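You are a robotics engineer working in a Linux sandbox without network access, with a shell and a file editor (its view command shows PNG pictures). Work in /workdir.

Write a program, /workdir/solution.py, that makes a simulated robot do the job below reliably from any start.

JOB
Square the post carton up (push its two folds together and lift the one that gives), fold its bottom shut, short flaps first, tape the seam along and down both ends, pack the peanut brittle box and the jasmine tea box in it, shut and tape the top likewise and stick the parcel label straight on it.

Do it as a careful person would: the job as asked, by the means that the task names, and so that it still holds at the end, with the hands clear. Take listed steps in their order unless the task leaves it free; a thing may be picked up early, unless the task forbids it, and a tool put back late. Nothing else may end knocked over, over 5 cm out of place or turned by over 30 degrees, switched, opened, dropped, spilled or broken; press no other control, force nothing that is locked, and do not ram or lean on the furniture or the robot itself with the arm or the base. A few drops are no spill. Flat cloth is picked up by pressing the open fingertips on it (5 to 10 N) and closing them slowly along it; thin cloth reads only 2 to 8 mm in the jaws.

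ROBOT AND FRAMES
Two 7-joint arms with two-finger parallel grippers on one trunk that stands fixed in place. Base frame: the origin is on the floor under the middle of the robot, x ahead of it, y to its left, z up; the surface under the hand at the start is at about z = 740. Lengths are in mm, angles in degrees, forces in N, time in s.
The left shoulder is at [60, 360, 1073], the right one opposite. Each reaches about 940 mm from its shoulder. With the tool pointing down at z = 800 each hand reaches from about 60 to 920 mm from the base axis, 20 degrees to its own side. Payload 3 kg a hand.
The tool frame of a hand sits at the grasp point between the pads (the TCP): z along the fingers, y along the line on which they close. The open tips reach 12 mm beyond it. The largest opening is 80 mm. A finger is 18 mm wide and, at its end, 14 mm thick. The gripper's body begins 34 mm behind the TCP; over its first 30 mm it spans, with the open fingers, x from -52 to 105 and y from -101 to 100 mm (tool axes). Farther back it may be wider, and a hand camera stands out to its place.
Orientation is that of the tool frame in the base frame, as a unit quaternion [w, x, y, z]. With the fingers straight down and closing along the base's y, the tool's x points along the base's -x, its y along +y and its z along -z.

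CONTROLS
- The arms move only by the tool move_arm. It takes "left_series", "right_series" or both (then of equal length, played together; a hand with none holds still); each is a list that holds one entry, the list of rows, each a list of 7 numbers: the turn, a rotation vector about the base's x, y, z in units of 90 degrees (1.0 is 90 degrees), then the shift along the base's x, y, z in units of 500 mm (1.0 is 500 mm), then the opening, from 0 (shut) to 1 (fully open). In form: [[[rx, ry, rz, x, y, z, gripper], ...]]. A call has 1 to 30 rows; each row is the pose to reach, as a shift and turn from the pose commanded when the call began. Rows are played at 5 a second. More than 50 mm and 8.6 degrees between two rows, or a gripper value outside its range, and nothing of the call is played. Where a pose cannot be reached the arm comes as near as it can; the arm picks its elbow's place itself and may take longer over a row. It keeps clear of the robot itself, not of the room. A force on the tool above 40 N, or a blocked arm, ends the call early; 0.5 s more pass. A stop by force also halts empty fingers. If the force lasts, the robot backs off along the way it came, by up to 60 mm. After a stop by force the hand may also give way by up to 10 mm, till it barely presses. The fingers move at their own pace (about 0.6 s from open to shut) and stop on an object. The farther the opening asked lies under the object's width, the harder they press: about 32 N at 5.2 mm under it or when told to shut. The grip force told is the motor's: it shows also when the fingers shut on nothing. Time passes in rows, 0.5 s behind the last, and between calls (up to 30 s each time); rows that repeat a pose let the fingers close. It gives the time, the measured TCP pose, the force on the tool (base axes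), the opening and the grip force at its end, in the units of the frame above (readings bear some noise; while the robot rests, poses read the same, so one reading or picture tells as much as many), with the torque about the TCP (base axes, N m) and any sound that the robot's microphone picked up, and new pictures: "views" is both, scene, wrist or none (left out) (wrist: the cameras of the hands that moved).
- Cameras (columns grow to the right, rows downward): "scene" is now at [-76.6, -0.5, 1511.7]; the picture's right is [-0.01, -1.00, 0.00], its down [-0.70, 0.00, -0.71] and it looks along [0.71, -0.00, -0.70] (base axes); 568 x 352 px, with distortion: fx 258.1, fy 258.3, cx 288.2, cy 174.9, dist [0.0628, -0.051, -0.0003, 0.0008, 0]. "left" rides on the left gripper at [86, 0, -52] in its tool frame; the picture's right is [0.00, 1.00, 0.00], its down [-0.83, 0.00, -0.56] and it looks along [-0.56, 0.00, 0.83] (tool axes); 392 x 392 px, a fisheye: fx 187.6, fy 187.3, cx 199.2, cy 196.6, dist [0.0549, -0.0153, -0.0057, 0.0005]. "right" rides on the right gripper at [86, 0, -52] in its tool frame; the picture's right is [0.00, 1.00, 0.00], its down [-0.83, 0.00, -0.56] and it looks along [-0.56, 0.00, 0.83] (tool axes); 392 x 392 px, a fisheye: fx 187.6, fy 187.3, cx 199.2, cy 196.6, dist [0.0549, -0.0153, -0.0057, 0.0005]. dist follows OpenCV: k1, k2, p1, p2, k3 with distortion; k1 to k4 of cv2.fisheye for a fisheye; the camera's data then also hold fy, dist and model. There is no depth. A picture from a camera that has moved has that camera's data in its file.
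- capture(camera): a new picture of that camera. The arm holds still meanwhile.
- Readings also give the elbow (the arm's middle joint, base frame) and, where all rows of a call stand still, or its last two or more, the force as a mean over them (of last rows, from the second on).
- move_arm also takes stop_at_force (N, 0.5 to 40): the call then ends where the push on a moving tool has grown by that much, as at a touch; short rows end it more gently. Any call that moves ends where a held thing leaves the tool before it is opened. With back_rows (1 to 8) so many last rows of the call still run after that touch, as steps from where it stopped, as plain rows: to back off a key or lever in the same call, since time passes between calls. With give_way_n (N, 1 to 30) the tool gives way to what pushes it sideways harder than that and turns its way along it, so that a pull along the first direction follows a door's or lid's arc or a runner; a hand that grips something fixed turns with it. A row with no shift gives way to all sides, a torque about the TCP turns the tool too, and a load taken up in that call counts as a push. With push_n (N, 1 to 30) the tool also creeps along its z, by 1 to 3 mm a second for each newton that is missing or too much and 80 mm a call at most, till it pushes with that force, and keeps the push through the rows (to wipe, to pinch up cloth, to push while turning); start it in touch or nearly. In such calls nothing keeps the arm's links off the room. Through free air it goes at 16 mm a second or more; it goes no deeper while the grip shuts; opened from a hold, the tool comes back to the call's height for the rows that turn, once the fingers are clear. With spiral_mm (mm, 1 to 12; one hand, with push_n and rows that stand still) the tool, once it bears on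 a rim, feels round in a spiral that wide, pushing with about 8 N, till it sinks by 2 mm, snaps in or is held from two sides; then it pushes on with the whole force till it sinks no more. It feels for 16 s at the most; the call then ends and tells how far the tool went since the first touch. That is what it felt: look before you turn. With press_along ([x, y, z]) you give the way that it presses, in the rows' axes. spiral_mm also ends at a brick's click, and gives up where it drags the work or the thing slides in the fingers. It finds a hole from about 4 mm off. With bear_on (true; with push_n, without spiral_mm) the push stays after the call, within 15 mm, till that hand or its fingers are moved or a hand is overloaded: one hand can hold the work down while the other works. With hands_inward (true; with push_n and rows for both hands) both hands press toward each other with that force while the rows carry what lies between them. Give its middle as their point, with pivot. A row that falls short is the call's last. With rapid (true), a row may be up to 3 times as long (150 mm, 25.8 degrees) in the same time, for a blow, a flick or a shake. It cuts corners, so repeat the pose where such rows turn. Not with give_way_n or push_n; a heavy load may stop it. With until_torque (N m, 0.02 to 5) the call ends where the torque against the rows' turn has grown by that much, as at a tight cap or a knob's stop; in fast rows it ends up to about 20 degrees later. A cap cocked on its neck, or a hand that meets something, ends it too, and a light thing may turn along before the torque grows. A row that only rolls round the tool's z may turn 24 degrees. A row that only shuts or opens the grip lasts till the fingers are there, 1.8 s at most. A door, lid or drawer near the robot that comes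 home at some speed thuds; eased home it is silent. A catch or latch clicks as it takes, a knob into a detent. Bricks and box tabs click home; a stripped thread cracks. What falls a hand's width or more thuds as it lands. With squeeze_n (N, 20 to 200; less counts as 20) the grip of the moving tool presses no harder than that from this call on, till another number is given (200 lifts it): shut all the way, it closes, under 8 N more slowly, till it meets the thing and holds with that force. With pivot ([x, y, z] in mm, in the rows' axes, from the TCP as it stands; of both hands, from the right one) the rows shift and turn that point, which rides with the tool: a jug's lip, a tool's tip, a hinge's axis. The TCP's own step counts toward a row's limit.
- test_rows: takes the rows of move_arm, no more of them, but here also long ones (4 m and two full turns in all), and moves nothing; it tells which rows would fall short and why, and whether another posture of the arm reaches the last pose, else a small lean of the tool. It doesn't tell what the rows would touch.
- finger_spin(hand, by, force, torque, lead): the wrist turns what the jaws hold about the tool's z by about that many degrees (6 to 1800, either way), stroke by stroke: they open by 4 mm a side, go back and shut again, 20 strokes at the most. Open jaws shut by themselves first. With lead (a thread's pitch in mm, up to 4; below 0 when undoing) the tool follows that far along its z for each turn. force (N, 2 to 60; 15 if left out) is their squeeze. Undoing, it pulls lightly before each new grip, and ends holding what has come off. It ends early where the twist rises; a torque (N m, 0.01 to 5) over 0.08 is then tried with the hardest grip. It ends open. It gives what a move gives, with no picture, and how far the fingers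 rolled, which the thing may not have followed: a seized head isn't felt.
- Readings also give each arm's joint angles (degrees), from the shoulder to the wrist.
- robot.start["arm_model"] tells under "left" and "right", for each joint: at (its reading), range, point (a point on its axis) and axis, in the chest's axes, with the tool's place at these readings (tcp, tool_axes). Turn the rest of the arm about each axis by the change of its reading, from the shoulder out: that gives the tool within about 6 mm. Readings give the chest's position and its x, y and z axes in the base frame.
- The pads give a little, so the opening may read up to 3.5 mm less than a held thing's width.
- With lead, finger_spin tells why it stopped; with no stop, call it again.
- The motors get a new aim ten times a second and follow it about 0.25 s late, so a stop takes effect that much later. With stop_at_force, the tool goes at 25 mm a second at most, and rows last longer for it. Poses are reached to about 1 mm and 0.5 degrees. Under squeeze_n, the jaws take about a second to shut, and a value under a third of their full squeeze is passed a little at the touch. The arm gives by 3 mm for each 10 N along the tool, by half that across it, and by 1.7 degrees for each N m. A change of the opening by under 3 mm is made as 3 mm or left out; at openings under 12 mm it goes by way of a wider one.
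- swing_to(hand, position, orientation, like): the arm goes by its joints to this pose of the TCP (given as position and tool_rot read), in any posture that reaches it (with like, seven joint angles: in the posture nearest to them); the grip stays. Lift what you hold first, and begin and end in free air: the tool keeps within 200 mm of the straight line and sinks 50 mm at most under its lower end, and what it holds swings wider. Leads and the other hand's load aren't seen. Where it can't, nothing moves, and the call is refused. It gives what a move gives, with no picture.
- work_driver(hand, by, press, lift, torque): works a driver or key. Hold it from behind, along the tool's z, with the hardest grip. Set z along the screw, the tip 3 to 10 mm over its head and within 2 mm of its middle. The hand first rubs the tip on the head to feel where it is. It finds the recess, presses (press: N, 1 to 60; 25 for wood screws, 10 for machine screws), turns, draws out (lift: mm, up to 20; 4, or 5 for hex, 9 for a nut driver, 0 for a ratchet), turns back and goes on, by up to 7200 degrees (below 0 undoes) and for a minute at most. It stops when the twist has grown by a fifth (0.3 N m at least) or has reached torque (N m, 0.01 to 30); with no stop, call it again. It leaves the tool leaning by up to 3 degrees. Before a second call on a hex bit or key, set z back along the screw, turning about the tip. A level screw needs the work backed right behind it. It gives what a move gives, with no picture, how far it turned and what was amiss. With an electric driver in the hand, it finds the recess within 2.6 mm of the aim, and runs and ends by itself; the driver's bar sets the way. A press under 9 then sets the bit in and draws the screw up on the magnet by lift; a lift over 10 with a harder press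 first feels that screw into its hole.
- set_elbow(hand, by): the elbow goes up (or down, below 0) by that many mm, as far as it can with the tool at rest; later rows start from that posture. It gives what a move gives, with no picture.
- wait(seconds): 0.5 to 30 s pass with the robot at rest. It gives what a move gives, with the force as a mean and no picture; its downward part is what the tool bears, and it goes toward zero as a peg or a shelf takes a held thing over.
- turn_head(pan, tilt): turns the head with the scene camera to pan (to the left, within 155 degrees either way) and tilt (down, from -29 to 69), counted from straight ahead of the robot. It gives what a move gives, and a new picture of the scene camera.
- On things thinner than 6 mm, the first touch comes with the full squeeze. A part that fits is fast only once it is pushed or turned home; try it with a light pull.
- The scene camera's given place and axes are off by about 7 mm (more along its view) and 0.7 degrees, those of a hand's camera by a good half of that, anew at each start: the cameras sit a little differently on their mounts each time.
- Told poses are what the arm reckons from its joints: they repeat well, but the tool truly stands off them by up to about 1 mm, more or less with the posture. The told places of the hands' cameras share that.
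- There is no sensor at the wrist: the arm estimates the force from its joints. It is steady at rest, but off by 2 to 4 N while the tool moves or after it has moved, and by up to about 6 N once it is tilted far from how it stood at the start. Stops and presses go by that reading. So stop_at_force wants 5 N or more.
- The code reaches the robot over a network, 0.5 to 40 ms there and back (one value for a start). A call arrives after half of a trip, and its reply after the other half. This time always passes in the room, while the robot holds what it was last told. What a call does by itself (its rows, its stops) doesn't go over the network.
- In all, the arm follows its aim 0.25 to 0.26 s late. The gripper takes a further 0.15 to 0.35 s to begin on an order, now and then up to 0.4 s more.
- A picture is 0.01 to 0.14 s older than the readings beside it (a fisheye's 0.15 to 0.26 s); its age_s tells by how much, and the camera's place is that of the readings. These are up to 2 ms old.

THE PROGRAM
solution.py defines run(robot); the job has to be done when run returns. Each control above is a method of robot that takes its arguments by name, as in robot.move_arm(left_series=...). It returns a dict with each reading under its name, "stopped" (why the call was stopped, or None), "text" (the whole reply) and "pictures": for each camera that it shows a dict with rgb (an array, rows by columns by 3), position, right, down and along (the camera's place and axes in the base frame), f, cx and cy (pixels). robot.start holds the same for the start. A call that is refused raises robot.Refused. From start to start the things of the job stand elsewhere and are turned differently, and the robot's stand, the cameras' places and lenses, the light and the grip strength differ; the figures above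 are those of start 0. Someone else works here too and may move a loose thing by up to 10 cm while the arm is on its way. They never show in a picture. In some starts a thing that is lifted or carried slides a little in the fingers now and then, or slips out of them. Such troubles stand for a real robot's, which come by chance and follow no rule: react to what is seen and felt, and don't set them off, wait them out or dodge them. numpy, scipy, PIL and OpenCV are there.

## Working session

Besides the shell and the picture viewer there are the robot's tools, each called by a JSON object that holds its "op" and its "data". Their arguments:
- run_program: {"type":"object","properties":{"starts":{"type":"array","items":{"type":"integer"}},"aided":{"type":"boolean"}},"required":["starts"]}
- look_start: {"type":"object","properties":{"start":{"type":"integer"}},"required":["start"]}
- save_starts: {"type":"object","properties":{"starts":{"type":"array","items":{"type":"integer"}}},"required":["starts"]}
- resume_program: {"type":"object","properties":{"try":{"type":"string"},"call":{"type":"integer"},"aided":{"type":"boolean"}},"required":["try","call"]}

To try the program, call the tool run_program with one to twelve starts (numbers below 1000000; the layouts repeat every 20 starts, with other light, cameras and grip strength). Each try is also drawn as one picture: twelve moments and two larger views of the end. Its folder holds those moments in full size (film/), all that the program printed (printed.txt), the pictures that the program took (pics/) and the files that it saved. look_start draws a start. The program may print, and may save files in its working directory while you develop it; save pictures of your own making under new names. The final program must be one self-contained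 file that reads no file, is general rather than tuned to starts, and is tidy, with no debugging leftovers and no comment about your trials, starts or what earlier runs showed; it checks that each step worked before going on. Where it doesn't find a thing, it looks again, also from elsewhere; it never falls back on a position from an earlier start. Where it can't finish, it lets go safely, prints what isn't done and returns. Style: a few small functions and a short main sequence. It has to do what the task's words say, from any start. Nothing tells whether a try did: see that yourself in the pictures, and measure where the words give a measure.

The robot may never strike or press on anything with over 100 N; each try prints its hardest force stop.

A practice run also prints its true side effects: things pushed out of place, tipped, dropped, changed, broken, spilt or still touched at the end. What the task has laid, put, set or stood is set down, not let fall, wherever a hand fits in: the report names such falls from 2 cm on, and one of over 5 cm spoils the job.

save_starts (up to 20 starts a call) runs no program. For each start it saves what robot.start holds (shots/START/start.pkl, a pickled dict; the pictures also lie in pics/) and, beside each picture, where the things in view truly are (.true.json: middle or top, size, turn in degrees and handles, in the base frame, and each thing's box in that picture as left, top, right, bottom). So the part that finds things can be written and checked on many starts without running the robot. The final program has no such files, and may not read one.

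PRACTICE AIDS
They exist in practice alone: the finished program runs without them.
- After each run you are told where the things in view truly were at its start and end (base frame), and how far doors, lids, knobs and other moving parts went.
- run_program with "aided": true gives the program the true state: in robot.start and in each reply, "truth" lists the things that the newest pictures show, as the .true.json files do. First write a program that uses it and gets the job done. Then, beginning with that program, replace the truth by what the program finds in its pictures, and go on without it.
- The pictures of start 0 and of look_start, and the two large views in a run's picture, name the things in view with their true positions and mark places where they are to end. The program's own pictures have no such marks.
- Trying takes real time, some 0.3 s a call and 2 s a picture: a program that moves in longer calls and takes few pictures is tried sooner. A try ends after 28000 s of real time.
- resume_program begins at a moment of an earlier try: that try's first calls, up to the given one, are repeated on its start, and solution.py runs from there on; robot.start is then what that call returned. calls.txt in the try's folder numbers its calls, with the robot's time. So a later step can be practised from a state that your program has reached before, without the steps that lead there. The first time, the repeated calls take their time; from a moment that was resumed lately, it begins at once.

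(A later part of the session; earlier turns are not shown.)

```bash
cd /workdir/src; cat d_steps.py
```

```text
# ---------------------------------------------------------------- moving about

DOWN = tool(-Z, Y)
CLEAR = 1090.0                      # at this height a hand is clear of everything on the table
PARKED = {"left": (vec(380, 330, 1120), DOWN, None), "right": (vec(380, -560, 1120), DOWN, None)}
POSTURE = {                         # joint angles that keep each task away from the joints' ends
    "left parked": [0, -43, 0, 150, 0, 73, 0], "right parked": [-30, -32, 0, 142, 0, 69, -30],
    "pinch": [80, 45, -10, 105, -115, 70, 68], "fold": [19, 42, 16, 96, 108, 61, -144],
    "hold seam": [89, 44, -39, 85, -21, 37, 78], "hold side": [43, 44, 0, 81, 59, 35, -91],
    "gun": [-14, 37, 6, 79, 82, 96, 61], "above": [-15, 0, 15, 118, 22, 66, 78],
    "left clamp": [16, 25, 16, 119, 113, 66, -150], "right clamp": [-8, 22, -21, 124, 70, 111, -151],
    "pinch side": [75, 25, -10, 121, -106, 74, -30],
    "left spread": [52, 33, -11, 89, 42, 43, -73], "right spread": [35, 4, -38, 127, 40, 57, -117],
    "stick label": [48, 36, 3, 100, -61, 32, 11], "pinch label": [45, 25, -5, 115, -100, 45, 45], "pack": [79, 50, -52, 76, 69, 62, 103],
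}


def park(arms, hand):
    arms.rise(hand, CLEAR)
    arms.swing(hand, PARKED[hand], POSTURE[hand + " parked"])


def leaning(along, angle):
    """Fingers down and closing along the carton; the hand leans to the right, which raises its camera."""
    return turn(along, angle) @ tool(-Z, along)


def from_side(along, side, pitch):
    """Pointing across the carton from its left (side 1) or right (-1), pitched down, the camera below."""
    return tool(-Z * sin(pitch) - np.cross(Z, along) * side * cos(pitch), along * side)


# ---------------------------------------------------------------- squaring up

def slide(arms, start, goal):
    """Drags the flat carton under two fingertips. A place is (middle, yaw)."""
    def hands(place, height):
        ahead, left = heading(place[1])
        return {hand: (place[0] + left * side * 130 + Z * (TABLE + height), tool(-Z, ahead), 0)
                for hand, side in zip(HANDS, (1, -1))}
    arms.go(**hands(start, 120))
    arms.go(step=20, **hands(start, 32))
    arms.go(step=4, hold=2, **hands(start, 19))
    arms.go(step=8, swivel=2, hold=2, **hands(goal, 19))
    arms.go(step=20, **hands(goal, 120))


def square_up(arms, middle, yaw):
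    """Pushes the folds together, lifts the right one and bends the walls past square so that they stay up."""
    ahead, left = heading(yaw)
    upright = tool(-Z, ahead)
    by_left = middle + left * 200 + Z * (TABLE + 14), upright, 0
    by_right = middle - left * 201 + Z * (TABLE + 15), upright, 0
    arms.go(left=shifted(by_left, Z * 90), right=shifted(by_right, Z * 90))
    arms.go(left=shifted(by_left, Z * 10), right=shifted(by_right, Z * 10), step=20)
    arms.go(left=by_left, right=by_right, step=4, hold=1)
    arms.touch("right", shifted(by_right, left * 40), 7)
    arms.go(left=shifted(by_left, -left * 12), right=shifted(arms.pose["right"], left * 12 + Z * 12), step=3, hold=2)

    def heel(angle):        # the left fold moves right as the walls rise, which makes room for the left hand
        return middle + left * (191 - min(80, WIDTH * (1 - cos(angle)))) + Z * (TABLE + BOARD)

    def crest(angle):       # the right fold
        return heel(angle) - left * (LENGTH + WIDTH * cos(angle) + BOARD * sin(angle)) + Z * WIDTH * sin(angle)

    def stop(angle, press=0):           # beside the left fold
        lean = np.interp(angle, [42, 72], [0, 28])
        point = heel(angle) - left * (lean / 3 * cos(angle) - BOARD * sin(angle) + press) + Z * (lean / 3 * sin(angle) - 0.5)
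        return put((-9, 0, TIP), turn(ahead, -lean) @ upright, point)

    def anchor(angle, press=0):         # on the foot of the left wall
        wall, outward = Z * sin(angle) - left * cos(angle), Z * cos(angle) + left * sin(angle)
        point = heel(angle) + wall * 12 + outward * (BOARD - press)
        return put((-9, 0, TIP), turn(ahead, -np.interp(angle, [40, 70], [0, 30])) @ upright, point)

    def lifter(angle, press=0):
        return put((9, 0, TIP), upright, crest(angle) + left * press - Z * 3)

    def fork(angle, press=0, away=0):   # the open fingers stand astride the right fold
        away += max(0, 14 * (np.tan(np.radians(max(0, angle - 90))) - np.tan(np.radians(12))))
        point = crest(angle) + left * (70 / cos(12) - away) + Z * (BOARD - press)
        return put((0, 35, TIP), tool(left * sin(12) - Z * cos(12), left), point, 70)

    def squeeze(angle):
        return np.interp(angle, [8, 20, 40], [12, 3, 2])

    def weight(angle):
        return np.interp(angle, [16, 30, 60, 72, 100, 115], [0, -2, -2, 4, 4, 0])

    angles = [6, 8, 10, 13, 16, 20, 25, 30, 35, 40, 45, 50, 55, 58]
    arms.go(left=[stop(a, squeeze(a)) for a in angles], right=[lifter(a, squeeze(a)) for a in angles], step=7, hold=1)
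    angles = np.linspace(52, 16, 8)
    arms.go(left=[stop(a) for a in angles], right=[lifter(a) for a in angles])
    arms.go(right=[lifter(16, -8), shifted(lifter(16, -8), Z * 90), shifted(fork(16, 0, 10), Z * 90), shifted(fork(16, 0, 10), Z * 30)])
    arms.go(right=[fork(16, 0, 10), fork(16)], step=6)
    arms.go(left=[shifted(stop(16), left * 2 + Z * 12), anchor(17, -3), anchor(17, 1)], step=6, hold=1)
    angles = np.r_[np.linspace(20, 55, 9), np.linspace(59, 73, 5)]
    arms.go(left=[anchor(a, 1.5) for a in angles], right=[fork(a, weight(a)) for a in angles], step=6, hold=1)
    angles = np.linspace(76, 93, 6)
    arms.go(left=[shifted(anchor(73, 1.5), left * 85 * (cos(73) - cos(a))) for a in angles],
            right=[fork(a, weight(a)) for a in angles], step=5, hold=1)
    p, r, _ = arms.pose["left"]
    arms.go(left=[(p + left * 10 + Z * 40, r, 0), (p + left * 30 + Z * 130, upright, 0), (p + left * 150 + Z * 250, upright, 0)], step=30)
    for _ in range(2):
        arms.go(right=[fork(a, weight(a)) for a in np.linspace(96, 133, 10)], step=7, hold=10)
        arms.go(right=[fork(a, np.interp(a, [100, 130], [-2, 0])) for a in np.linspace(130, 92, 8)], hold=1)
    arms.go(right=[fork(a, np.interp(a, [84, 90], [-8, -4])) for a in np.linspace(90, 75, 6)] + [fork(75, -60, 10)], hold=1, step=10)


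def stand_up(arms, eyes, middle, goal):
    """Takes the lying carton by its upper flap and stands it bottom up at the goal (middle, yaw)."""
    floor, yaw, skew = eyes.lying(middle)
    ahead, left = heading(yaw)
    edge = floor - left * WIDTH * cos(skew) - ahead * (DEPTH / 2 + FLAP) + Z * (TABLE + 5.5 + WIDTH * sin(skew))
    hold = tool(turn(Z, -15) @ ahead, Z)
    pinch = edge + ahead * 10, hold, 40
    park(arms, "right")
    arms.swing("left", shifted(pinch, -hold[:, 2] * 60 + Y * 60 + Z * 80), POSTURE["pinch"])
    arms.go(left=[shifted(pinch, -hold[:, 2] * 45), pinch], step=15)
    arms.grip("left", 0)
    if not 1.5 < arms.width("left") < 7:
        raise Failed("the flap is not in the fingers")
    along, across = heading(goal[1])
    quarter = goal[1] + 90 - yaw
    rim = goal[0] + across * SIDE - along * WIDTH / 2 * cos(skew) + Z * (TABLE + 2 * FLAP + DEPTH - 10)

    def tipped(point, angle, swung):
        return point, turn(Z, swung) @ turn(left, angle) @ hold, 0

    p = pinch[0]
    arms.go(left=[tipped(p + Z * 40, 0, 0), tipped(p + Z * 150 + left * 30, 25, 0), tipped(p + Z * 210 + left * 60, 60, 20),
                  tipped(rim + Z * 90, 90, quarter)])
    arms.go(left=tipped(rim + Z * 12, 90, quarter), step=20)
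    arms.touch("left", tipped(rim - Z * 12, 90, quarter), 5)
    arms.grip("left", 32)
    park(arms, "left")


# ---------------------------------------------------------------- folding an end shut

def crease_short(arms, box, end):
    """Rolls a short flap (end 1: far, -1: near) over under a fingertip on its edge."""
    rotation = leaning(box.along, 20)

    def on_edge(angle, lift=0):
        point = box.at(end * (END - FLAP * sin(angle)), 10, FLAP * cos(angle) + 1.5 * sin(angle) - SHORT_DROP + lift)
        return put((-9, -end * 47, TIP), rotation, point, 80)

    arms.go(right=on_edge(0, 50))
    arms.go(right=on_edge(0, 9), step=20)
    felt = arms.touch("right", on_edge(0, -10)) - 12
    arms.go(right=[on_edge(a, felt * cos(a)) for a in np.linspace(0, 93, 16)], hold=2)
    arms.go(right=[on_edge(a, felt * cos(a)) for a in np.linspace(93, 40, 6)] + [on_edge(37, 60)], hold=1)


def overbend_short(arms, box, end):
    """Presses a creased short flap into the carton, so that it springs back less."""
    rotation = tool(-Z * cos(10) - box.along * end * sin(10), box.along)

    def on_face(angle, lift=0):
        radius, spot = (43, 54) if angle < 80 else (29, 40)
        point = box.at(end * (END - radius * sin(angle) + 1.75 * cos(angle)), 0,
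                       radius * cos(angle) + 1.75 * sin(angle) - SHORT_DROP + lift)
        return put((0, -end * spot, TIP), rotation, point, 80)

    arms.go(right=on_face(48, 100))
    arms.go(right=on_face(48, 6), step=20)
    arms.go(right=[on_face(a) for a in np.linspace(48, 126, 14)], hold=5)
    arms.go(right=[on_face(a) for a in np.linspace(126, 60, 10)], hold=1)
    arms.go(right=on_face(60, 110))


def fold_left_flap(arms, eyes, box):
    """The long flaps jam on raised short ones, so the right hand keeps those down until the left flap traps them."""
    def on_shorts(lift):
        return put((-9, 0, TIP), leaning(box.along, 20), box.at(0, 4, lift - SHORT_DROP), 80)

    def on_edge(angle, lift=0, away=0):
        point = box.at(-92, SIDE - FLAP * sin(angle) + away, FLAP * cos(angle) + 1.75 * sin(angle) + lift)
        return put((9, 47, TIP - 10), from_side(box.along, 1, np.interp(angle, [45, 85], [0, 25])), point, 80)

    start = box.flaps[0]
    arms.swing("left", on_edge(start, 70, 90), POSTURE["fold"])
    box = eyes.standing(box)
    arms.go(right=on_shorts(130))
    arms.go(right=on_shorts(42), step=15)
    arms.go(right=on_shorts(1), step=5, hold=2)
    arms.go(left=[on_edge(start, 30), on_edge(start, 10)], step=20)
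    felt = arms.touch("left", on_edge(start, -10)) - 12.5
    arms.go(left=[on_edge(a, np.interp(a, [15, 35], [felt, 0])) for a in np.arange(start, 44, 3)], hold=2)
    arms.go(right=[on_shorts(30), on_shorts(160)], step=12)
    arms.go(left=[on_edge(a) for a in np.linspace(45, 91, 12)], hold=2)
    arms.go(left=[on_edge(a) for a in np.linspace(90, 30, 9)] + [on_edge(30, 40, 40), on_edge(30, 120, 160)])


def fold_right_flap(arms, box):
    def on_edge(angle, lift=0):
        point = box.at(0, FLAP * sin(angle) - SIDE, FLAP * cos(angle) + 1.75 * sin(angle) + lift)
        return put((np.interp(angle, [60, 90], [0, -3]), 0, TIP), leaning(box.along, 20), point, 80)

    start = box.flaps[1]
    arms.go(right=on_edge(start, 50))
    arms.go(right=on_edge(start, 12), step=15)
    felt = arms.touch("right", on_edge(start, -8)) - 11
    arms.go(right=[on_edge(a, np.interp(a, [15, 35, 80, 90], [felt, -1, 0, 2])) for a in np.arange(start, 91, 4)], hold=2)
    arms.go(right=[on_edge(a) for a in np.linspace(90, 30, 9)] + [on_edge(30, 80)])


def hold_seam(arms, eyes, box):
    """The left hand presses both long flaps shut at the near end."""
    def astride(lift, opening):
        return put((9, 0, TIP), tool(box.along * sin(50) - Z * cos(50), box.across), box.at(-85, 0, 1.75 + lift), opening)

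    arms.swing("left", shifted(astride(130, 76), -box.along * 60), POSTURE["hold seam"])
    box = eyes.standing(box)
    arms.go(left=astride(80, 76))
    arms.go(left=astride(55, 76), step=15)
    arms.go(left=[astride(*a) for a in ((40, 70), (30, 56), (20, 46), (10, 40), (2, 40), (-5, 40))], step=4, hold=2)
    arms.bear_down("left", 22)
    return box


def shut(arms, eyes, box):
    for fold in crease_short, overbend_short:
        for end in -1, 1:
            box = eyes.standing(box)
            fold(arms, box, end)
    fold_left_flap(arms, eyes, box)
    box = eyes.standing(box)
    fold_right_flap(arms, box)
    return eyes.standing(hold_seam(arms, eyes, box))


# ---------------------------------------------------------------- taping

GRIP, ROLLER = vec(-42, -17, 0), vec(141.5, -50.5, 0)   # in the gun's frame: x to its head, z up as it lies


def take_gun(arms, eyes):
    arms.rise("right", CLEAR)
    centre, yaw = eyes.gun()
    grasp = centre + turn(Z, yaw) @ GRIP, turn(Z, yaw) @ DOWN, 50
    arms.go(right=[(grasp[0] * vec(1, 1, 0) + Z * 1000, *grasp[1:]), shifted(grasp, Z * 60)])
    arms.go(right=grasp, step=15)
    arms.grip("right", 0)
    arms.rise("right", 880, step=25)
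    if not 18 < arms.width("right") < 26:
        raise Failed("the gun is not in the fingers")
    return grasp


def put_gun_back(arms, grasp):
    grasp = opened(grasp, 0)
    arms.go(right=(grasp[0] * vec(1, 1, 0) + Z * 1000, *grasp[1:]), step=25, swivel=5)
    arms.go(right=shifted(grasp, Z * 12), step=20)
    arms.move(right=shifted(grasp, -Z * 3), step=3, stop_at_force=6)
    arms.grip("right", 50)
    arms.rise("right", CLEAR)


def gun_at(box, x, z, slope):
    """The right hand's pose with the roller's axis at that place and the gun pointing at that slope."""
    head = -box.along * cos(slope) + Z * sin(slope)
    gun = np.column_stack([head, np.cross(-box.across, head), -box.across])
    return box.at(x, 0, z) + gun @ (GRIP - ROLLER), gun @ DOWN, 0


def hold_side(arms, box):
    """The left hand leaves the seam to the gun and bears on the flap beside it."""
    def beside(lift):
        return put((9, 0, TIP), from_side(box.along, 1, 45), box.at(10, 60, 1.75 + lift), 80)

    held = arms.pose["left"]
    arms.go(left=[shifted(held, Z * 20 - box.along * 20), shifted(held, Z * 90 - box.along * 60 + box.across * 140)], step=20)
    arms.swing("left", shifted(beside(70), box.across * 90), POSTURE["hold side"])
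    arms.go(left=beside(10), step=20)
    arms.go(left=beside(-5), step=2, hold=1)
    arms.bear_down("left", 24)


def tape(arms, eyes, box):
    """Up the far wall, along the seam, down the near wall, and cut. The gun gives sideways, so the roller's path
    lies inside the carton's outline, except round the near corner, where it would jam."""
    grasp = take_gun(arms, eyes)
    arms.go(right=shifted(gun_at(box, 100, -52, -100), -box.across * 160), step=25, swivel=6)
    arms.go(right=[shifted(gun_at(box, 138, -52, -100), -box.across * 130), gun_at(box, 138, -52, -100)], step=20)
    arms.go(right=gun_at(box, 115, -52, -100), step=3, hold=3)
    arms.go(right=[gun_at(box, 115, -4, -100), gun_at(box, 114, 5, -101), gun_at(box, 109, 10, -104), gun_at(box, 100, 10.5, -109),
                   gun_at(box, 70, 9, -118)], step=4, swivel=2, hold=1)
    hold_side(arms, box)
    arms.go(right=[gun_at(box, 0, 6, -130), gun_at(box, -95, 5, -137), gun_at(box, -108, 8, -139)], step=5, swivel=2, hold=1)
    arms.go(right=[gun_at(box, -113 - 14 * sin(a), 12 * cos(a) + 1, -140 - a / 13) for a in np.linspace(15, 90, 6)]
            + [gun_at(box, -128, -8, -147), gun_at(box, -117, -9, -147)], step=3, hold=2)
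    arms.go(right=gun_at(box, -117, -58, -147), step=3, hold=1)
    note(arms, "near wall")
    arms.go(right=[gun_at(box, -121, -58, -138), gun_at(box, -123, -58, -127)], swivel=1.5, hold=1)
    note(arms, "cut")
    arms.go(right=shifted(arms.pose["right"], -box.along * 30), step=4)
    arms.go(right=[shifted(gun_at(box, -150, -30, -115), -box.across * 140)], step=20, swivel=5)
    put_gun_back(arms, grasp)
    arms.go(left=shifted(arms.pose["left"], Z * 60 + box.across * 40), step=20)


# ---------------------------------------------------------------- turning over

def both(poses):
    """Turns a list of poses of both hands into a list for each hand."""
    return {hand: [pose[hand] for pose in poses] for hand in HANDS}


def roll_onto_end(arms, eyes, box, goal):
    """Clamps the long walls between the hands and rolls the carton onto its far end. Returns its left flap's edge."""
    def hands(point, yaw, roll=0, gap=-7.0):
        along, across = heading(yaw)
        return {hand: put((0, 0, TIP), turn(across, roll) @ from_side(along, side, 0),
                          point + across * side * (WIDTH / 2 + BOARD + gap), 60) for hand, side in zip(HANDS, (1, -1))}

    arms.rise("left", box.hinge + 100)
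    box = eyes.standing(box)
    start, (along, across) = box.at(-60, 0, -25), heading(goal[1])
    end = goal[0] + along * 57 + Z * (TABLE + LENGTH / 2 + BOARD + 60)
    for hand, pose in hands(start + Z * 150, box.yaw, gap=50).items():
        arms.swing(hand, pose, POSTURE[hand + " clamp"])
    arms.go(step=25, **hands(start, box.yaw, gap=14))
    arms.go(step=3, hold=1, **hands(start, box.yaw))
    note(arms, "clamp")

    def rolled(roll):
        point = (start + (end - start) * roll / 90) * vec(1, 1, 0) + Z * (TABLE + 173.5 * sin(roll) + 152 * cos(roll) + 18)
        return hands(point, box.yaw + (goal[1] - box.yaw) * roll / 90, roll)

    arms.go(step=12, swivel=4, **both([rolled(a) for a in range(0, 91, 10)]))
    note(arms, "rolled")
    arms.go(step=3, hold=1, **hands(end, goal[1], 90))
    arms.go(step=4, **hands(end, goal[1], 90, 14))
    note(arms, "down")
    arms.go(**both([hands(end + Z * 20, goal[1], 90, 40), hands(end + Z * 170, goal[1], 90, 70)]))
    for hand in HANDS:
        park(arms, hand)
    return end - along * 152 - Z * 60 + across * SIDE


def tip_upright(arms, edge, goal):
    """Takes the carton from its end by the left flap and stands it on its bottom."""
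    along, across = heading(goal[1])
    hold = tool(along, -across)
    pinch = edge + along * 10, hold, 40
    arms.swing("left", shifted(pinch, Z * 120 - along * 50), POSTURE["pinch side"])
    arms.go(left=[shifted(pinch, -along * 40), pinch], step=15)
    arms.grip("left", 0)
    note(arms, "pinched")
    if not 1.5 < arms.width("left") < 7:
        raise Failed("the flap is not in the fingers")
    rim = goal[0] + across * SIDE + Z * (TABLE + 1.75 + DEPTH + FLAP - 10)

    def tipped(angle, clear):
        point = (pinch[0] + (rim - pinch[0]) * angle / 90) * vec(1, 1, 0)
        return point + Z * (TABLE + 168 * sin(angle) + 113.5 * cos(angle) + clear), turn(across, angle) @ hold, 0

    arms.go(left=[tipped(a, 30) for a in range(0, 91, 15)], step=25, swivel=6)
    note(arms, "hanging")
    arms.go(left=tipped(90, 10), step=20)
    arms.touch("left", tipped(90, -12), 5)
    note(arms, "down")
    arms.grip("left", 32)
    arms.rise("left", CLEAR)
    return Carton(*goal, TABLE + 1.75 + DEPTH)


# ---------------------------------------------------------------- packing

def on_long_flaps(box, angles, radius, face, pitch, lift=0, away=0):
    """Both hands on the inner (face 1) or outer (-1) faces of the long flaps, which are folded in by these angles."""
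    poses = {}
    for hand, side, angle in zip(HANDS, (1, -1), angles):
        room = 17 * np.tan(np.radians(max(0, 90 - pitch + angle))) if face > 0 else 0
        gap = face * (BOARD / 2 + room + away)
        point = box.at(0, side * (SIDE - radius * sin(angle) - gap * cos(angle)), radius * cos(angle) - gap * sin(angle) + lift)
        poses[hand] = put((9 * face, 0, TIP), from_side(box.along, side, pitch), point, 80)
    return poses


def spread_flaps(arms, eyes, box):
    """Bends the long flaps outward, so that a hand fits into the carton."""
    box = eyes.standing(box)
    start = vec(*box.flaps[:2])
    for hand, pose in on_long_flaps(box, (-30, -30), 58, 1, 62, lift=150).items():
        arms.swing(hand, pose, POSTURE[hand + " spread"])
    arms.go(step=20, **both([on_long_flaps(box, start, 58, 1, 62, lift, 8) for lift in (60, 0)]))
    note(arms, "inside")
    arms.go(step=6, hold=4, **both([on_long_flaps(box, start + (-64 - start) * t, 58, 1, 62) for t in np.linspace(0, 1, 12)]))
    note(arms, "spread")
    arms.go(step=10, **both([on_long_flaps(box, (a, a), 58, 1, 62) for a in (-55, -45, -35, -25)]))
    arms.go(**on_long_flaps(box, (-25, -25), 58, 1, 62, 120))
    park(arms, "left")
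    box = eyes.standing(box)
    park(arms, "right")
    return box


def raise_flaps(arms, eyes, box):
    """Pushes the spread flaps back upright."""
    box = eyes.standing(box)
    start = vec(*box.flaps[:2])
    for hand, pose in on_long_flaps(box, start, 62, -1, 35, 130, 40).items():
        arms.swing(hand, pose, POSTURE[hand + " clamp"])
    arms.go(step=20, **on_long_flaps(box, start, 62, -1, 35, 0, 20))
    arms.go(step=6, hold=4, **both([on_long_flaps(box, start + (3.5 - start) * t, 62, -1, 35) for t in np.linspace(0, 1, 8)]))
    note(arms, "raised")
    arms.go(**both([on_long_flaps(box, (0, 0), 62, -1, 35, 0, 40), on_long_flaps(box, (0, 0), 62, -1, 35, 160, 80)]))
    for hand in HANDS:
        park(arms, hand)


def overhand(hand, pose):
    """A plain posture, elbow up, for a pose with the fingers more or less down."""
    x, y, _ = pose[0]
    shoulder = np.degrees(np.arctan2((360 if hand == "left" else -360) - y, x - 60))
    closing = np.degrees(np.arctan2(pose[1][1, 1], pose[1][0, 1]))
    return [shoulder, 15, 0, 110, 0, 60, (shoulder + closing - 90 + 209) % 360 - 209]


def room(pose, others):
    """How near the lowest points of the hand come to the other things."""
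    points = [(x, y, -34) for x in (-20, 20) for y in range(-100, 101, 10)]
    points += [(x, side * (pose[2] / 2 + y), z) for x in (-9, 9) for side in (-1, 1) for y, z in ((14, 12), (19, -2), (32, -20))]
    points += [(x, y, -40) for x in (-52, 95) for y in (-16, 0, 16)] + [(44 * cos(a), 44 * sin(a), -105) for a in range(0, 360, 30)]
    return min(other.gap(pose[0] + np.array(points) @ pose[1].T) for other in others)


def grasp_for(goods, lean=28, aside=14, depth=3, tilt=0):
    """The left hand leans, so that its camera will clear the carton's rim."""
    closing = heading((goods.yaw + 125) % 180 - 35)[0]
    lengthwise = np.cross(Z, closing)
    return (goods.middle + lengthwise * aside + Z * (TABLE + goods.size[2] - depth),
            turn(lengthwise, tilt) @ leaning(closing, lean), goods.size[1] + 18)


def way_out(goods, others, front):
    """The shortest free shift that gives the hand room round a box."""
    for distance in range(20, 200, 10):
        shifts = [heading(angle)[0] * distance for angle in range(0, 360, 15)]
        shifts = [shift for shift in shifts if (goods.outline() + shift)[:, 0].min() > front + 10 and all(
            other.gap(goods.outline() + shift * t) > min(10, other.gap(goods.outline()))
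            for other in others for t in np.linspace(0.1, 1, 10))]
        rooms = [room(shifted(grasp_for(goods), shift), others) for shift in shifts]
        if shifts and max(rooms) > 16:
            return shifts[np.argmax(rooms)]
    raise Failed("there is no room for the hand round a box")


def take_goods(arms, goods, grasp):
    arms.swing("left", shifted(grasp, Z * 170), overhand("left", grasp))
    arms.go(left=shifted(grasp, Z * 30), step=25)
    arms.go(left=grasp, step=5, stop_at_force=10)
    arms.go(left=opened(grasp, 0), hold=4, squeeze_n=20)
    if abs(arms.width("left") + 3 - goods.size[1]) > 5:
        raise Failed("the box is not in the fingers")


def shift_goods(arms, goods, others, front):
    """Moves a hemmed-in box aside by its top edges; so shallow a grasp keeps the hand above its neighbours."""
    shift = way_out(goods, others, front)
    grasps = [grasp_for(goods, 0, aside * goods.size[0], -5, tilt) for aside in (0, -0.15, 0.15, -0.3, 0.3) for tilt in (0, -5, 5)]
    grasp = max(grasps, key=lambda g: min(6, *(room(shifted(g, shift * t), others) for t in (0, 0.5, 1))))
    print(shift, room(grasp, others), grasp)
    take_goods(arms, goods, grasp)
    arms.go(left=[opened(shifted(grasp, step), 0) for step in (Z * 3, Z * 3 + shift, shift)], step=10, hold=1)
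    arms.grip("left", grasp[2])
    arms.rise("left", 950)


def pack(arms, eyes, box, name, floor, others):
    """Sets a box into the carton at that height."""
    goods = eyes.goods(name)
    if room(grasp_for(goods), others) < 6:
        shift_goods(arms, goods, others, 480)
        goods = eyes.goods(name)
    take_goods(arms, goods, grasp_for(goods))
    arms.picture("left")
    arms.rise("left", 1000, step=25)
    place = box.at(0, -14, 0) * vec(1, 1, 0) + Z * (floor + goods.size[2] - 3), leaning(-box.along, 28), 0
    arms.swing("left", shifted(place, Z * (980 - place[0][2])), POSTURE["pack"])
    arms.picture("left")
    arms.go(left=shifted(place, Z * 10), step=12)
    arms.touch("left", shifted(place, -Z * 10), 5)
    arms.go(left=opened(arms.pose["left"], goods.size[1] + 14), hold=2, squeeze_n=200)
    arms.rise("left", 980, step=20)
    arms.picture("left")
    print(TRUTH[name])
    return floor + goods.size[2]


# ---------------------------------------------------------------- labelling

def pitched(ahead):
    """Closing vertically, and pitched to keep the hand's body off the table."""
    return tool(ahead - Z, Z)


def take_label(arms, eyes):
    """Pinches the end that overhangs the feeder and peels the label off."""
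    label = eyes.label()
    ahead = heading(label.yaw)[0]
    pinch = put((0, 0, TIP), pitched(ahead), label.middle - ahead * 39 + Z * (TABLE + label.size[2] + 8), 44)
    arms.swing("left", shifted(pinch, Z * 110 - ahead * 50), POSTURE["pinch label"])
    arms.go(left=shifted(pinch, -ahead * 35), step=20)
    arms.go(left=pinch, step=6, hold=1)
    arms.grip("left", 0)
    lnote(arms, "pinched")
    arms.go(left=opened(shifted(pinch, Z * 70 - ahead * 18), 0), step=4)
    arms.rise("left", 1000, step=15)
    lnote(arms, "up")


def stick_label(arms, eyes, box):
    """Sets the label's free end on the parcel, lays the rest down after it and draws the finger out from under it."""
    def laid(angle, lift=0):
        return box.at(49 - 84 * cos(angle) - 19, 28, 1.75 + 84 * sin(angle) + 19.5 + lift), pitched(box.along), 0

    arms.swing("left", laid(56, 50), POSTURE["stick label"])
    lnote(arms, "over")
    arms.go(left=laid(56), step=8, hold=1)
    lnote(arms, "first")
    arms.go(left=[laid(a) for a in np.linspace(52, 28, 7)], hold=1)
    lnote(arms, "half")
    arms.go(left=[laid(a) for a in np.linspace(24, 0, 7)], hold=2)
    lnote(arms, "laid")
    arms.go(left=opened(shifted(laid(0), (box.along + Z) * 4.5), 12), hold=2)
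    lnote(arms, "open")
    for k in range(3):
        arms.go(left=shifted(arms.pose["left"], -box.along * 12), step=2, hold=1)
        lnote(arms, "back")
    arms.rise("left", 980)
    lnote(arms, "up")


def smooth_label(arms, box):
    def on_top(x, lift, opening):
        return put((9, 0, TIP), tool(box.along * sin(35) - Z * cos(35), box.across), box.at(x, 28, 1.75 + lift), opening)

    arms.swing("left", on_top(0, 110, 6), POSTURE["hold seam"])
    for opening in 6, 44:
        for end in -66, 50:
            arms.go(left=on_top(0, 6, opening), step=15, hold=2)
            arms.go(left=on_top(0, -2.5, opening), step=2, hold=1)
            lnote(arms, "press")
            arms.go(left=on_top(end, -2.5, opening), step=6, hold=1)
            arms.go(left=on_top(end, 30, opening), step=15)
    arms.rise("left", 980)
    lnote(arms, "done")
```

```bash
cd /workdir/src; cat c_vision.py; cat x_truth.py; cat z_whole.py; cat z_dev.py
```

```text
# ---------------------------------------------------------------- shapes
# A shape is an array of blocks; a block is a corner and the three edges that leave it.

CORNERS = np.array([(1, *corner) for corner in product((0, 1), repeat=3)], float)
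EDGES = np.array([(1, *np.roll((t, *ends), k)) for k in range(3) for ends in product((0, 1), repeat=2)
                  for t in np.linspace(0.03, 0.97, 16)])


def block(middle, size, yaw=0):
    edges = (turn(Z, yaw) * size).T
    return np.array([[middle - edges.sum(axis=0) / 2, *edges]])


def placed(shape, x, y, yaw):
    shape = shape @ turn(Z, yaw).T
    shape[:, 0] += x, y, TABLE
    return shape


def tube(skew, upper=(0, 0, 0, 0), lower=(0, 0, 0, 0)):
    """The carton about its middle, with its walls along z. Its flaps are folded in by these angles."""
    slant = heading(skew)[0]
    walls = ((X, Y, slant * WIDTH / 2), (X, -Y, -slant * WIDTH / 2),
             (slant, np.cross(Z, slant), -X * LENGTH / 2), (slant, np.cross(slant, Z), X * LENGTH / 2))
    blocks = []
    for k, (way, outward, middle) in enumerate(walls):
        span, height = (LENGTH, DEPTH) if k < 2 else (WIDTH, DEPTH - 2 * SHORT_DROP)
        blocks.append([middle - way * span / 2 - Z * height / 2, way * span, outward * BOARD, Z * height])
        for up, angle in (Z, upper[k]), (-Z, lower[k]):
            face, width = outward * cos(angle) + up * sin(angle), span - 2 * BOARD
            corner = middle + (outward - face) * BOARD / 2 + up * height / 2 - way * width / 2
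            blocks.append([corner, way * width, face * BOARD, (up * cos(angle) - outward * sin(angle)) * FLAP])
    return np.array(blocks)


def lying_shape(x, y, yaw, skew):
    """The carton on a long wall, whose middle is at x, y."""
    shape = tube(skew) @ np.array([-Y, Z, -X])
    shape[:, 0] += 0, -WIDTH / 2 * cos(skew), WIDTH / 2 * sin(skew) + BOARD
    return placed(shape, x, y, yaw)


def standing_shape(hinge, x, y, yaw, skew, *flaps):
    shape = tube(skew, flaps, [0 if hinge > TABLE + DEPTH + 20 else 90] * 4)
    shape[:, 0, 2] += hinge - TABLE - DEPTH / 2
    return placed(shape, x, y, yaw)


def on_end_shape(x, y, yaw, *flaps):
    """The carton on a short wall, its open end toward the robot."""
    shape = tube(90, flaps, [90] * 4) @ np.array([Z, Y, -X])
    shape[:, 0, 2] += LENGTH / 2 + BOARD
    return placed(shape, x, y, yaw)


Kind = namedtuple("Kind", "blocks colour yaws")
PEANUT, TEA, GUN, LABEL = "peanut brittle box", "jasmine tea box", "tape gun", "parcel label"
SIZE = {PEANUT: (110, 52, 36), TEA: (80, 50, 40)}
KINDS = {
    PEANUT: Kind(block(Z * 18, SIZE[PEANUT]), "yellow", range(0, 180, 10)),
    TEA: Kind(block(Z * 20, SIZE[TEA]), "green", range(0, 180, 10)),
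    GUN: Kind(np.vstack([block(vec(-86, -17, 29), (128, 22, 30))]
                        + [block(vec(36, 8, 32), (104, 28, 50), yaw) for yaw in range(0, 180, 30)]), "gun", range(-180, 180, 10)),
    LABEL: Kind(block(Z * 75, (114, 76, 0.2)), "white", range(-60, 61, 10)),
}


# ---------------------------------------------------------------- finding shapes in pictures

def project(picture, points):
    x, y, z = np.moveaxis((points - picture["position"]) @ picture["axes"].T, -1, 0)
    k = picture["dist"]
    if picture["model"] == "fisheye":
        radius = np.hypot(x, y) + 1e-9
        angle = np.arctan2(radius, z)
        scale = np.polyval([*k[::-1], 1], np.minimum(angle, 1.4) ** 2) * angle / radius
    else:
        scale = np.polyval([k[4], k[1], k[0], 1], np.minimum((x ** 2 + y ** 2) / z ** 2, 2)) / z
    return np.float32(x * scale * picture["f"] + picture["cx"]), np.float32(y * scale * picture["fy"] + picture["cy"])


def colours_at(picture, points):
    return cv2.remap(np.float32(picture["rgb"]), *project(picture, points), cv2.INTER_LINEAR)


def grid(xs, ys, z=TABLE):
    return np.stack(np.meshgrid(xs, ys, [z]), -1)[:, :, 0]


def remounted(picture, error):
    """The picture with its camera shifted along and turned about its own axes."""
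    axes = Rotation.from_rotvec(-np.radians(error[3:])).as_matrix() @ picture["axes"]
    return dict(picture, position=picture["position"] + error[:3] @ picture["axes"], axes=axes)


def table_grey(picture):
    """The commonest hue on the table is that of its grey top."""
    rgb = cv2.blur(colours_at(picture, grid(np.arange(520, 760, 4), np.arange(-750, 350, 4))), (3, 3)).reshape(-1, 3)
    rgb = rgb[rgb.min(axis=1) > 40]
    hues = np.log(rgb[:, ::2] / rgb[:, 1:2])
    return np.median(rgb[max((np.linalg.norm(hues - hue, axis=1) < 0.05 for hue in hues[::50]), key=np.sum)], axis=0)


def coloured(rgb, colour):
    """Marks the pixels of a colour; the table's grey is 1."""
    r, g, b = np.moveaxis(rgb + 0.02, -1, 0)
    warmth = (r - b) / (r + b)
    return {"card": (warmth > 0.14) & (g > 0.55 * r) & (r > 0.08), "tape": (warmth > 0.33) & (g < 0.73 * r),
            "gun": (warmth > 0.15) & (g < 0.71 * r) & (r > 0.15), "yellow": (warmth > 0.33) & (g > 0.72 * r) & (r > 0.5),
            "green": (g > 1.12 * r) & (g > 1.1 * b), "white": (b > 1.3) & (abs(warmth) < 0.2)}[colour]


class Plan:
    """The part of a picture round a shape, laid out on a level plane, with the pixels of one colour marked."""

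    def __init__(self, picture, shape, colour, margin, pitch):
        corners = (CORNERS @ shape).reshape(-1, 3)
        self.picture, self.pitch, self.origin = picture, pitch, Z * corners[:, 2].mean()
        seen = self.pixels(corners) * pitch
        low, high = seen.min(axis=0) - margin, seen.max(axis=0) + margin
        self.origin[:2] = low
        self.rgb = colours_at(picture, grid(np.arange(low[0], high[0], pitch), np.arange(low[1], high[1], pitch), self.origin[2]))
        self.mask = cv2.medianBlur(np.uint8(coloured(self.rgb, colour)), 3)
        if colour != "card":                    # fills the print in
            self.mask = cv2.morphologyEx(self.mask, cv2.MORPH_CLOSE, np.ones([int(7 / pitch) * 2 + 1] * 2))

    def pixels(self, points):
        eye = self.picture["position"]
        rays = points - eye
        return (eye + rays * (self.origin[2] - eye[2]) / np.minimum(rays[..., 2:], -20) - self.origin)[..., :2] / self.pitch

    def cover(self, shape):
        image = np.zeros_like(self.mask)
        for corners in self.pixels(CORNERS @ shape):
            cv2.fillConvexPoly(image, cv2.convexHull(np.int32(corners * 16)), 1, shift=4)
        return image

    def depth(self, mask):
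        """How far each pixel lies inside a mask, in mm."""
        inside, outside = (np.minimum(cv2.distanceTransform(m, cv2.DIST_L2, 5), 500) for m in (mask, 1 - mask))
        return cv2.GaussianBlur(inside - outside, (0, 0), 1) * self.pitch

    def sample(self, image, points):
        return map_coordinates(image, self.pixels(points).T[::-1], output=float, order=1, mode="nearest")

    def outline(self, shape):
        """Which points of a shape's edges make its outline."""
        long_enough = np.repeat(np.linalg.norm(shape[:, 1:], axis=2) > 10, len(EDGES) // 3)
        return long_enough & (self.sample(self.depth(self.cover(shape)), (EDGES @ shape).reshape(-1, 3)) < 1.6 * self.pitch)


def search(plan, shape, guess, yaws):
    """The values (x, y, yaw, ...) at which a shape matches the marked pixels best."""
    best = -1, guess
    for yaw in yaws:
        cover = plan.cover(shape(*guess[:2], yaw, *guess[3:]))
        x, y, w, h = cv2.boundingRect(cv2.dilate(cover, np.ones((9, 9))))
        scores = cv2.matchTemplate(np.float32(plan.mask), np.float32(cover[y:y + h, x:x + w]), cv2.TM_CCOEFF_NORMED)
        _, score, _, (u, v) = cv2.minMaxLoc(scores)
        if score > best[0]:
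            best = score, vec(guess[0] + (u - x) * plan.pitch, guess[1] + (v - y) * plan.pitch, yaw, *guess[3:])
    return best[1]


def fit(plans, shape_in, guess, spread):
    """Fits a shape's outline to the marked pixels. Returns its values and the share of the outline that agrees."""
    depths = [plan.depth(plan.mask) for plan in plans]
    values = np.array(guess, float)

    def misses(values):
        return np.concatenate([plan.sample(depth, (EDGES @ shape_in(plan, values)).reshape(-1, 3)[outline])
                               for plan, depth, outline in zip(plans, depths, outlines)])

    for reach in vec(8, 4, 2, 1.5) * plans[0].pitch:
        outlines = [plan.outline(shape_in(plan, values)) for plan in plans]
        values = least_squares(lambda v: np.r_[np.tanh(misses(v) / reach) * reach, 3 * (v - guess) / spread],
                               values, x_scale=spread, ftol=1e-4, max_nfev=25).x
    return values, np.mean(abs(misses(values)) < 2 * reach)


def locate(picture, shape, colour, guess, spread, reach, yaws):
    """Looks for a shape within reach of a guess. Returns its values and the share of its outline that agrees."""
    for margin in reach, 50:
        guess = search(Plan(picture, shape(*guess), colour, margin, 3.5), shape, guess, yaws)
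    pitch = np.clip(np.linalg.norm(picture["position"] - (*guess[:2], TABLE)) / picture["f"] * 0.65, 1, 3)
    plan = Plan(picture, shape(*guess), colour, 60, pitch)
    for k in np.flatnonzero(spread[3:] >= 10) + 3:       # flaps that may stand anyhow
        trials = [np.r_[guess[:k], guess[k] + step, guess[k + 1:]] for step in range(-90, 91, 10) if -70 < guess[k] + step < 100]
        guess = min(trials, key=lambda v: np.sum(plan.cover(shape(*v)) != plan.mask) * pitch ** 2 + 15 * abs(v[k] - guess[k]))
    return fit([plan], lambda _, values: shape(*values), guess, spread)


def calibrate(pictures, flat, spread):
    """Finds how a camera sits on its mount from its pictures of the flat carton. Returns that, the carton and the agreement."""
    def as_seen(plan, values):
        told, true = plan.picture, remounted(plan.picture, values[4:])
        shape = lying_shape(*values[:4])
        shape[:, 0] -= true["position"]
        shape = shape @ true["axes"].T @ told["axes"]
        shape[:, 0] += told["position"]
        return shape

    plans = [Plan(picture, lying_shape(*flat), "card", 60, 1.25 if picture["model"] == "fisheye" else 3) for picture in pictures]
    values, share = fit(plans, as_seen, np.r_[flat, np.zeros(6)], spread)
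    return values[4:], values[:4], share


def edge_across(picture, xs, ys, levels):
    """The line (slope, x at y = 0) across the table on which the brightness rises most clearly between two levels."""
    def rises(slope):
        points = grid(xs, ys)
        points[..., 0] += (points[..., 1] - ys.mean()) * slope
        blue = np.clip(colours_at(picture, points)[..., 2], *levels)
        return (blue[:, 4:] - blue[:, :-4]).mean(axis=0)

    slope = max(np.arange(-0.45, 0.46, 0.015), key=lambda slope: rises(slope).max())
    return vec(slope, xs[rises(slope).argmax() + 2] - ys.mean() * slope)
np.set_printoptions(precision=1, suppress=True, linewidth=160)
import json as _json
def note(arms,tag):
    s=arms.state; arms.picture('scene'); g=fresh().get('post carton inside',{}); print(' ',tag,g.get('top'),g.get('yaw'),'#%d'%NC[0],'FL',arms.force('left'),'FR',arms.force('right'),'MR',s['right_moment'],'w',s['right_grip_width'],*[v for k,v in s.items() if 'sound' in k])
NC=[0]; TRUTH={}; LOG=[]
class Spy:
    def __init__(s,r):
        s.r=r; s.start=r.start; s.Refused=r.Refused
        for t in r.start.get('truth') or []: TRUTH[t['name']]=t
    def __getattr__(s,n):
        def f(**k):
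            NC[0]+=1; r=getattr(s.r,n)(**k)
            for t in r.get('truth') or []: TRUTH[t['name']]=dict(t,call=NC[0])
            if 'left_joint angles' in r: open('joints.txt','a').write('%d %s L %s %s R %s %s\n'%(NC[0],n,[int(x) for x in r['left_joint angles']],[int(x) for x in r['left_elbow']],[int(x) for x in r['right_joint angles']],[int(x) for x in r['right_elbow']]))
            return r
        return f
def fresh(): return {n:t for n,t in TRUTH.items() if t.get('call',0)>=NC[0]-1}
def true_box(T,hinge):
    F=vec(1,1,0); P=lambda n: vec(*T['post carton '+n]['centre'])*F
    w=[T[n]['now'] if 'back' not in n else 180-T[n]['now'] for n in('post carton left wall','post carton right wall','post carton back wall') if n in T]
    w=w[0] if w else 89.3
    if 'post carton inside' not in T:
        T=dict(T); e='bottom' if hinge>900 else 'top'; W=[T[n] for n in('post carton','post carton back wall') if n in T]
        a,b=P('front %s flap'%e),P('back %s flap'%e); d=unit(a-b)
        c=vec(*T['post carton']['centre'])*F-d*76.75 if 'post carton' in T else P('back wall')+d*76.75 if W else None
        if c is None: c=a-d*(76.75-38*sin(T['post carton front %s flap'%e]['now']))
        T['post carton inside']=dict(top=c,yaw=T['post carton']['yaw'] if 'post carton' in T else np.degrees(np.arctan2(d[0],-d[1]))); T.pop('post carton',None)
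    g=T['post carton inside']; ax,lt=heading(g['yaw']); c=vec(*g['top'])*F
    if 'post carton' in T: c=vec(*T['post carton']['centre'])*F; sg=np.sign((vec(*g['top'])-c)@lt); c=c+turn(Z,sg*w)@ax*75+lt*sg*1.75
    yaw=(g['yaw']+90)%180-90; e='bottom' if hinge>900 else 'top'; ax,lt=heading(yaw); fl=[None]*4
    for n,t in T.items():
        if n.endswith(e+' flap'):
            d=vec(*t['centre'])*F-c; k=(0 if d@lt>0 else 1) if ('front' in n or 'back' in n) else (3 if d@ax>0 else 2); fl[k]=t['now']
    return Carton(c,yaw,hinge,w,tuple(fl))
class TrueEyes:
    def __init__(s,arms): s.arms=arms
    def snap(s,hand='right'):
        s.arms.picture('scene'); s.arms.picture(hand); return fresh()
    def above(s,middle,yaw,top):
        ax,lt=heading(yaw); s.arms.rise('right',top+40)
        P=(middle-lt*70+Z*(top+140),leaning(ax,20),80)
        if Rotation.from_matrix(P[1]@s.arms.pose['right'][1].T).magnitude()>.5: s.arms.swing('right',P,POSTURE['above'])
        s.arms.go(right=P,hold=2)
    def flat(s):
        g=TRUTH['post carton']; yaw=g['yaw']+90; return vec(*g['centre'][:2],0)-heading(yaw)[1]*75,yaw
    def lying(s,m):
        s.above(m,0,900); T=s.snap(); g=TRUTH['post carton']
        w=[T[n]['now'] if 'back' not in n else 180-T[n]['now'] for n in('post carton left wall','post carton right wall','post carton back wall') if n in T][0]
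        print('lying #%d'%NC[0],g['centre'],g['yaw']+90,w); return vec(*g['centre'][:2],0),g['yaw']+90,w
    def standing(s,box):
        s.above(box.middle,box.yaw,box.hinge+75); T=s.snap(); b=true_box(T,box.hinge)
        b=b._replace(flaps=tuple(o if f is None else f for f,o in zip(b.flaps,box.flaps)))
        print('box #%d'%NC[0],b.middle[:2],b.yaw,round(b.skew,1),b.flaps); return b
    def gun(s):
        s.arms.picture('scene'); g=TRUTH.get('red tape gun',dict(centre=[652,-635.5,769],yaw=10)); return vec(*g['centre']),g['yaw']
    def goods(s,name):
        s.arms.picture('scene'); s.arms.picture('left'); g=TRUTH[name]; print(g['centre'],g['yaw']); return Thing(vec(*g['centre'][:2],0),g['yaw'],g['size'])
    def label(s):
        s.arms.picture('scene'); g=TRUTH['parcel label']; return Thing(vec(*g['centre'][:2],0),g['yaw']+90,(114,76,75))
def lnote(arms,tag):
    arms.picture('left'); arms.picture('right'); g=fresh().get('parcel label',{}); print(' ',tag,'#%d'%NC[0],arms.pose['left'][0],[g.get(k) for k in('centre','yaw','tilt','foot_top_z','size')],'FL',arms.force('left'),arms.force('right'),arms.width('left'))
def run(robot):
    arms=Arms(Spy(robot)); eyes=TrueEyes(arms)
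    m,yaw=eyes.flat(); spot=vec(615,-305,0); work=vec(610,-245,0),4.
    for h in HANDS: park(arms,h)
    arms.picture('scene')
    slide(arms,(m,yaw),(spot,0.)); square_up(arms,spot,0.); stand_up(arms,eyes,spot,work)
    box=shut(arms,eyes,Carton(*work,917.)); tape(arms,eyes,box)
    work=vec(605,-215,0),0.
    edge=roll_onto_end(arms,eyes,box,work)
    box=tip_upright(arms,edge,work); park(arms,'left')
    box=spread_flaps(arms,eyes,box); print('PACK',NC[0])
    floor=TABLE+3.5
    others=[Thing(vec(731,30,0),0,(142,120,76)),Thing(box.middle,box.yaw,(227,232,175))]
    floor=pack(arms,eyes,box,'peanut brittle box',floor,others+[eyes.goods('jasmine tea box')])
    floor=pack(arms,eyes,box,'jasmine tea box',floor,others)
    park(arms,'left'); raise_flaps(arms,eyes,box); print('SHUT',NC[0])
    box=shut(arms,eyes,box); print('TAPE',NC[0]); tape(arms,eyes,box)
    park(arms,'left'); box=eyes.standing(box); print('LABEL',NC[0])
    arms.swing('right',(box.at(60,-260,130),leaning(box.along,45),80),POSTURE['above'])
    take_label(arms,eyes); stick_label(arms,eyes,box); smooth_label(arms,box); park(arms,'left'); eyes.standing(box)
import pickle
def look_pose(point,closing,height):
    r=leaning(heading(closing)[0],20)
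    return put((86,0,-52),r,point*vec(1,1,0)+Z*(TABLE+height),80)
def over(hand,pose):
    x,y,_=pose[0]; s=1 if hand=='left' else -1
    sh=np.degrees(np.arctan2(s*360-y,x-60)); c=np.degrees(np.arctan2(pose[1][1,1],pose[1][0,1]))
    return [s*sh,15,0,110,0,60,(s*(sh+c-90)+209)%360-209]
def run(robot):
    arms=Arms(Spy(robot)); out=[]
    def pic(tag,c): out.append((tag,arms.picture(c)))
    def sw(h,P,like=None):
        try: arms.swing(h,P,like or over(h,P)); arms.go(hold=1,**{h:P}); return True
        except (Failed,robot.Refused) as e: print(h,P[0],str(e)[:80])
    for h in HANDS: arms.rise(h,CLEAR)
    for h in HANDS: sw(h,PARKED[h],POSTURE[h+' parked'])
    out.append(('scene',arms.robot.turn_head(pan=-10,tilt=47)['pictures']['scene']))
    for h in HANDS: pic('parked '+h,h)
    m,yaw=TrueEyes(arms).flat()
    for h in HANDS:
        for c in ((180,90,0) if h=='right' else (70,0)):
            if sw(h,look_pose(m if h=='right' else vec(m[0],max(m[1],-130),0),c,380)): pic('cal '+h,h)
        if h=='left':
            for n in 'peanut brittle box','jasmine tea box':
                g=TRUTH[n]; G=grasp_for(Thing(vec(*g['centre'][:2],0),g['yaw'],g['size']))
                if sw(h,shifted(G,Z*190)): pic(n,h)
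            g=TRUTH['parcel label']; a=heading(g['yaw']+90)[0]; c=vec(*g['centre'])
            if sw(h,look_pose(c-a*40,g['yaw']+180,330)): pic('label top',h)
            arms.rise(h,1040)
            if sw(h,(c-a*100+Z*140,pitched(a),44),POSTURE['pinch label']): pic('label',h)
            arms.rise(h,CLEAR); sw(h,PARKED[h],POSTURE[h+' parked'])
        else:
            g=TRUTH['red tape gun']; G=vec(*g['centre'])+turn(Z,g['yaw'])@GRIP,turn(Z,g['yaw'])@DOWN,50
            if sw(h,shifted(G,Z*240)): pic('gun high',h)
            arms.go(right=shifted(G,Z*110),hold=2); pic('gun low',h)
    pickle.dump((out,TRUTH),open('survey.pkl','wb'))
```

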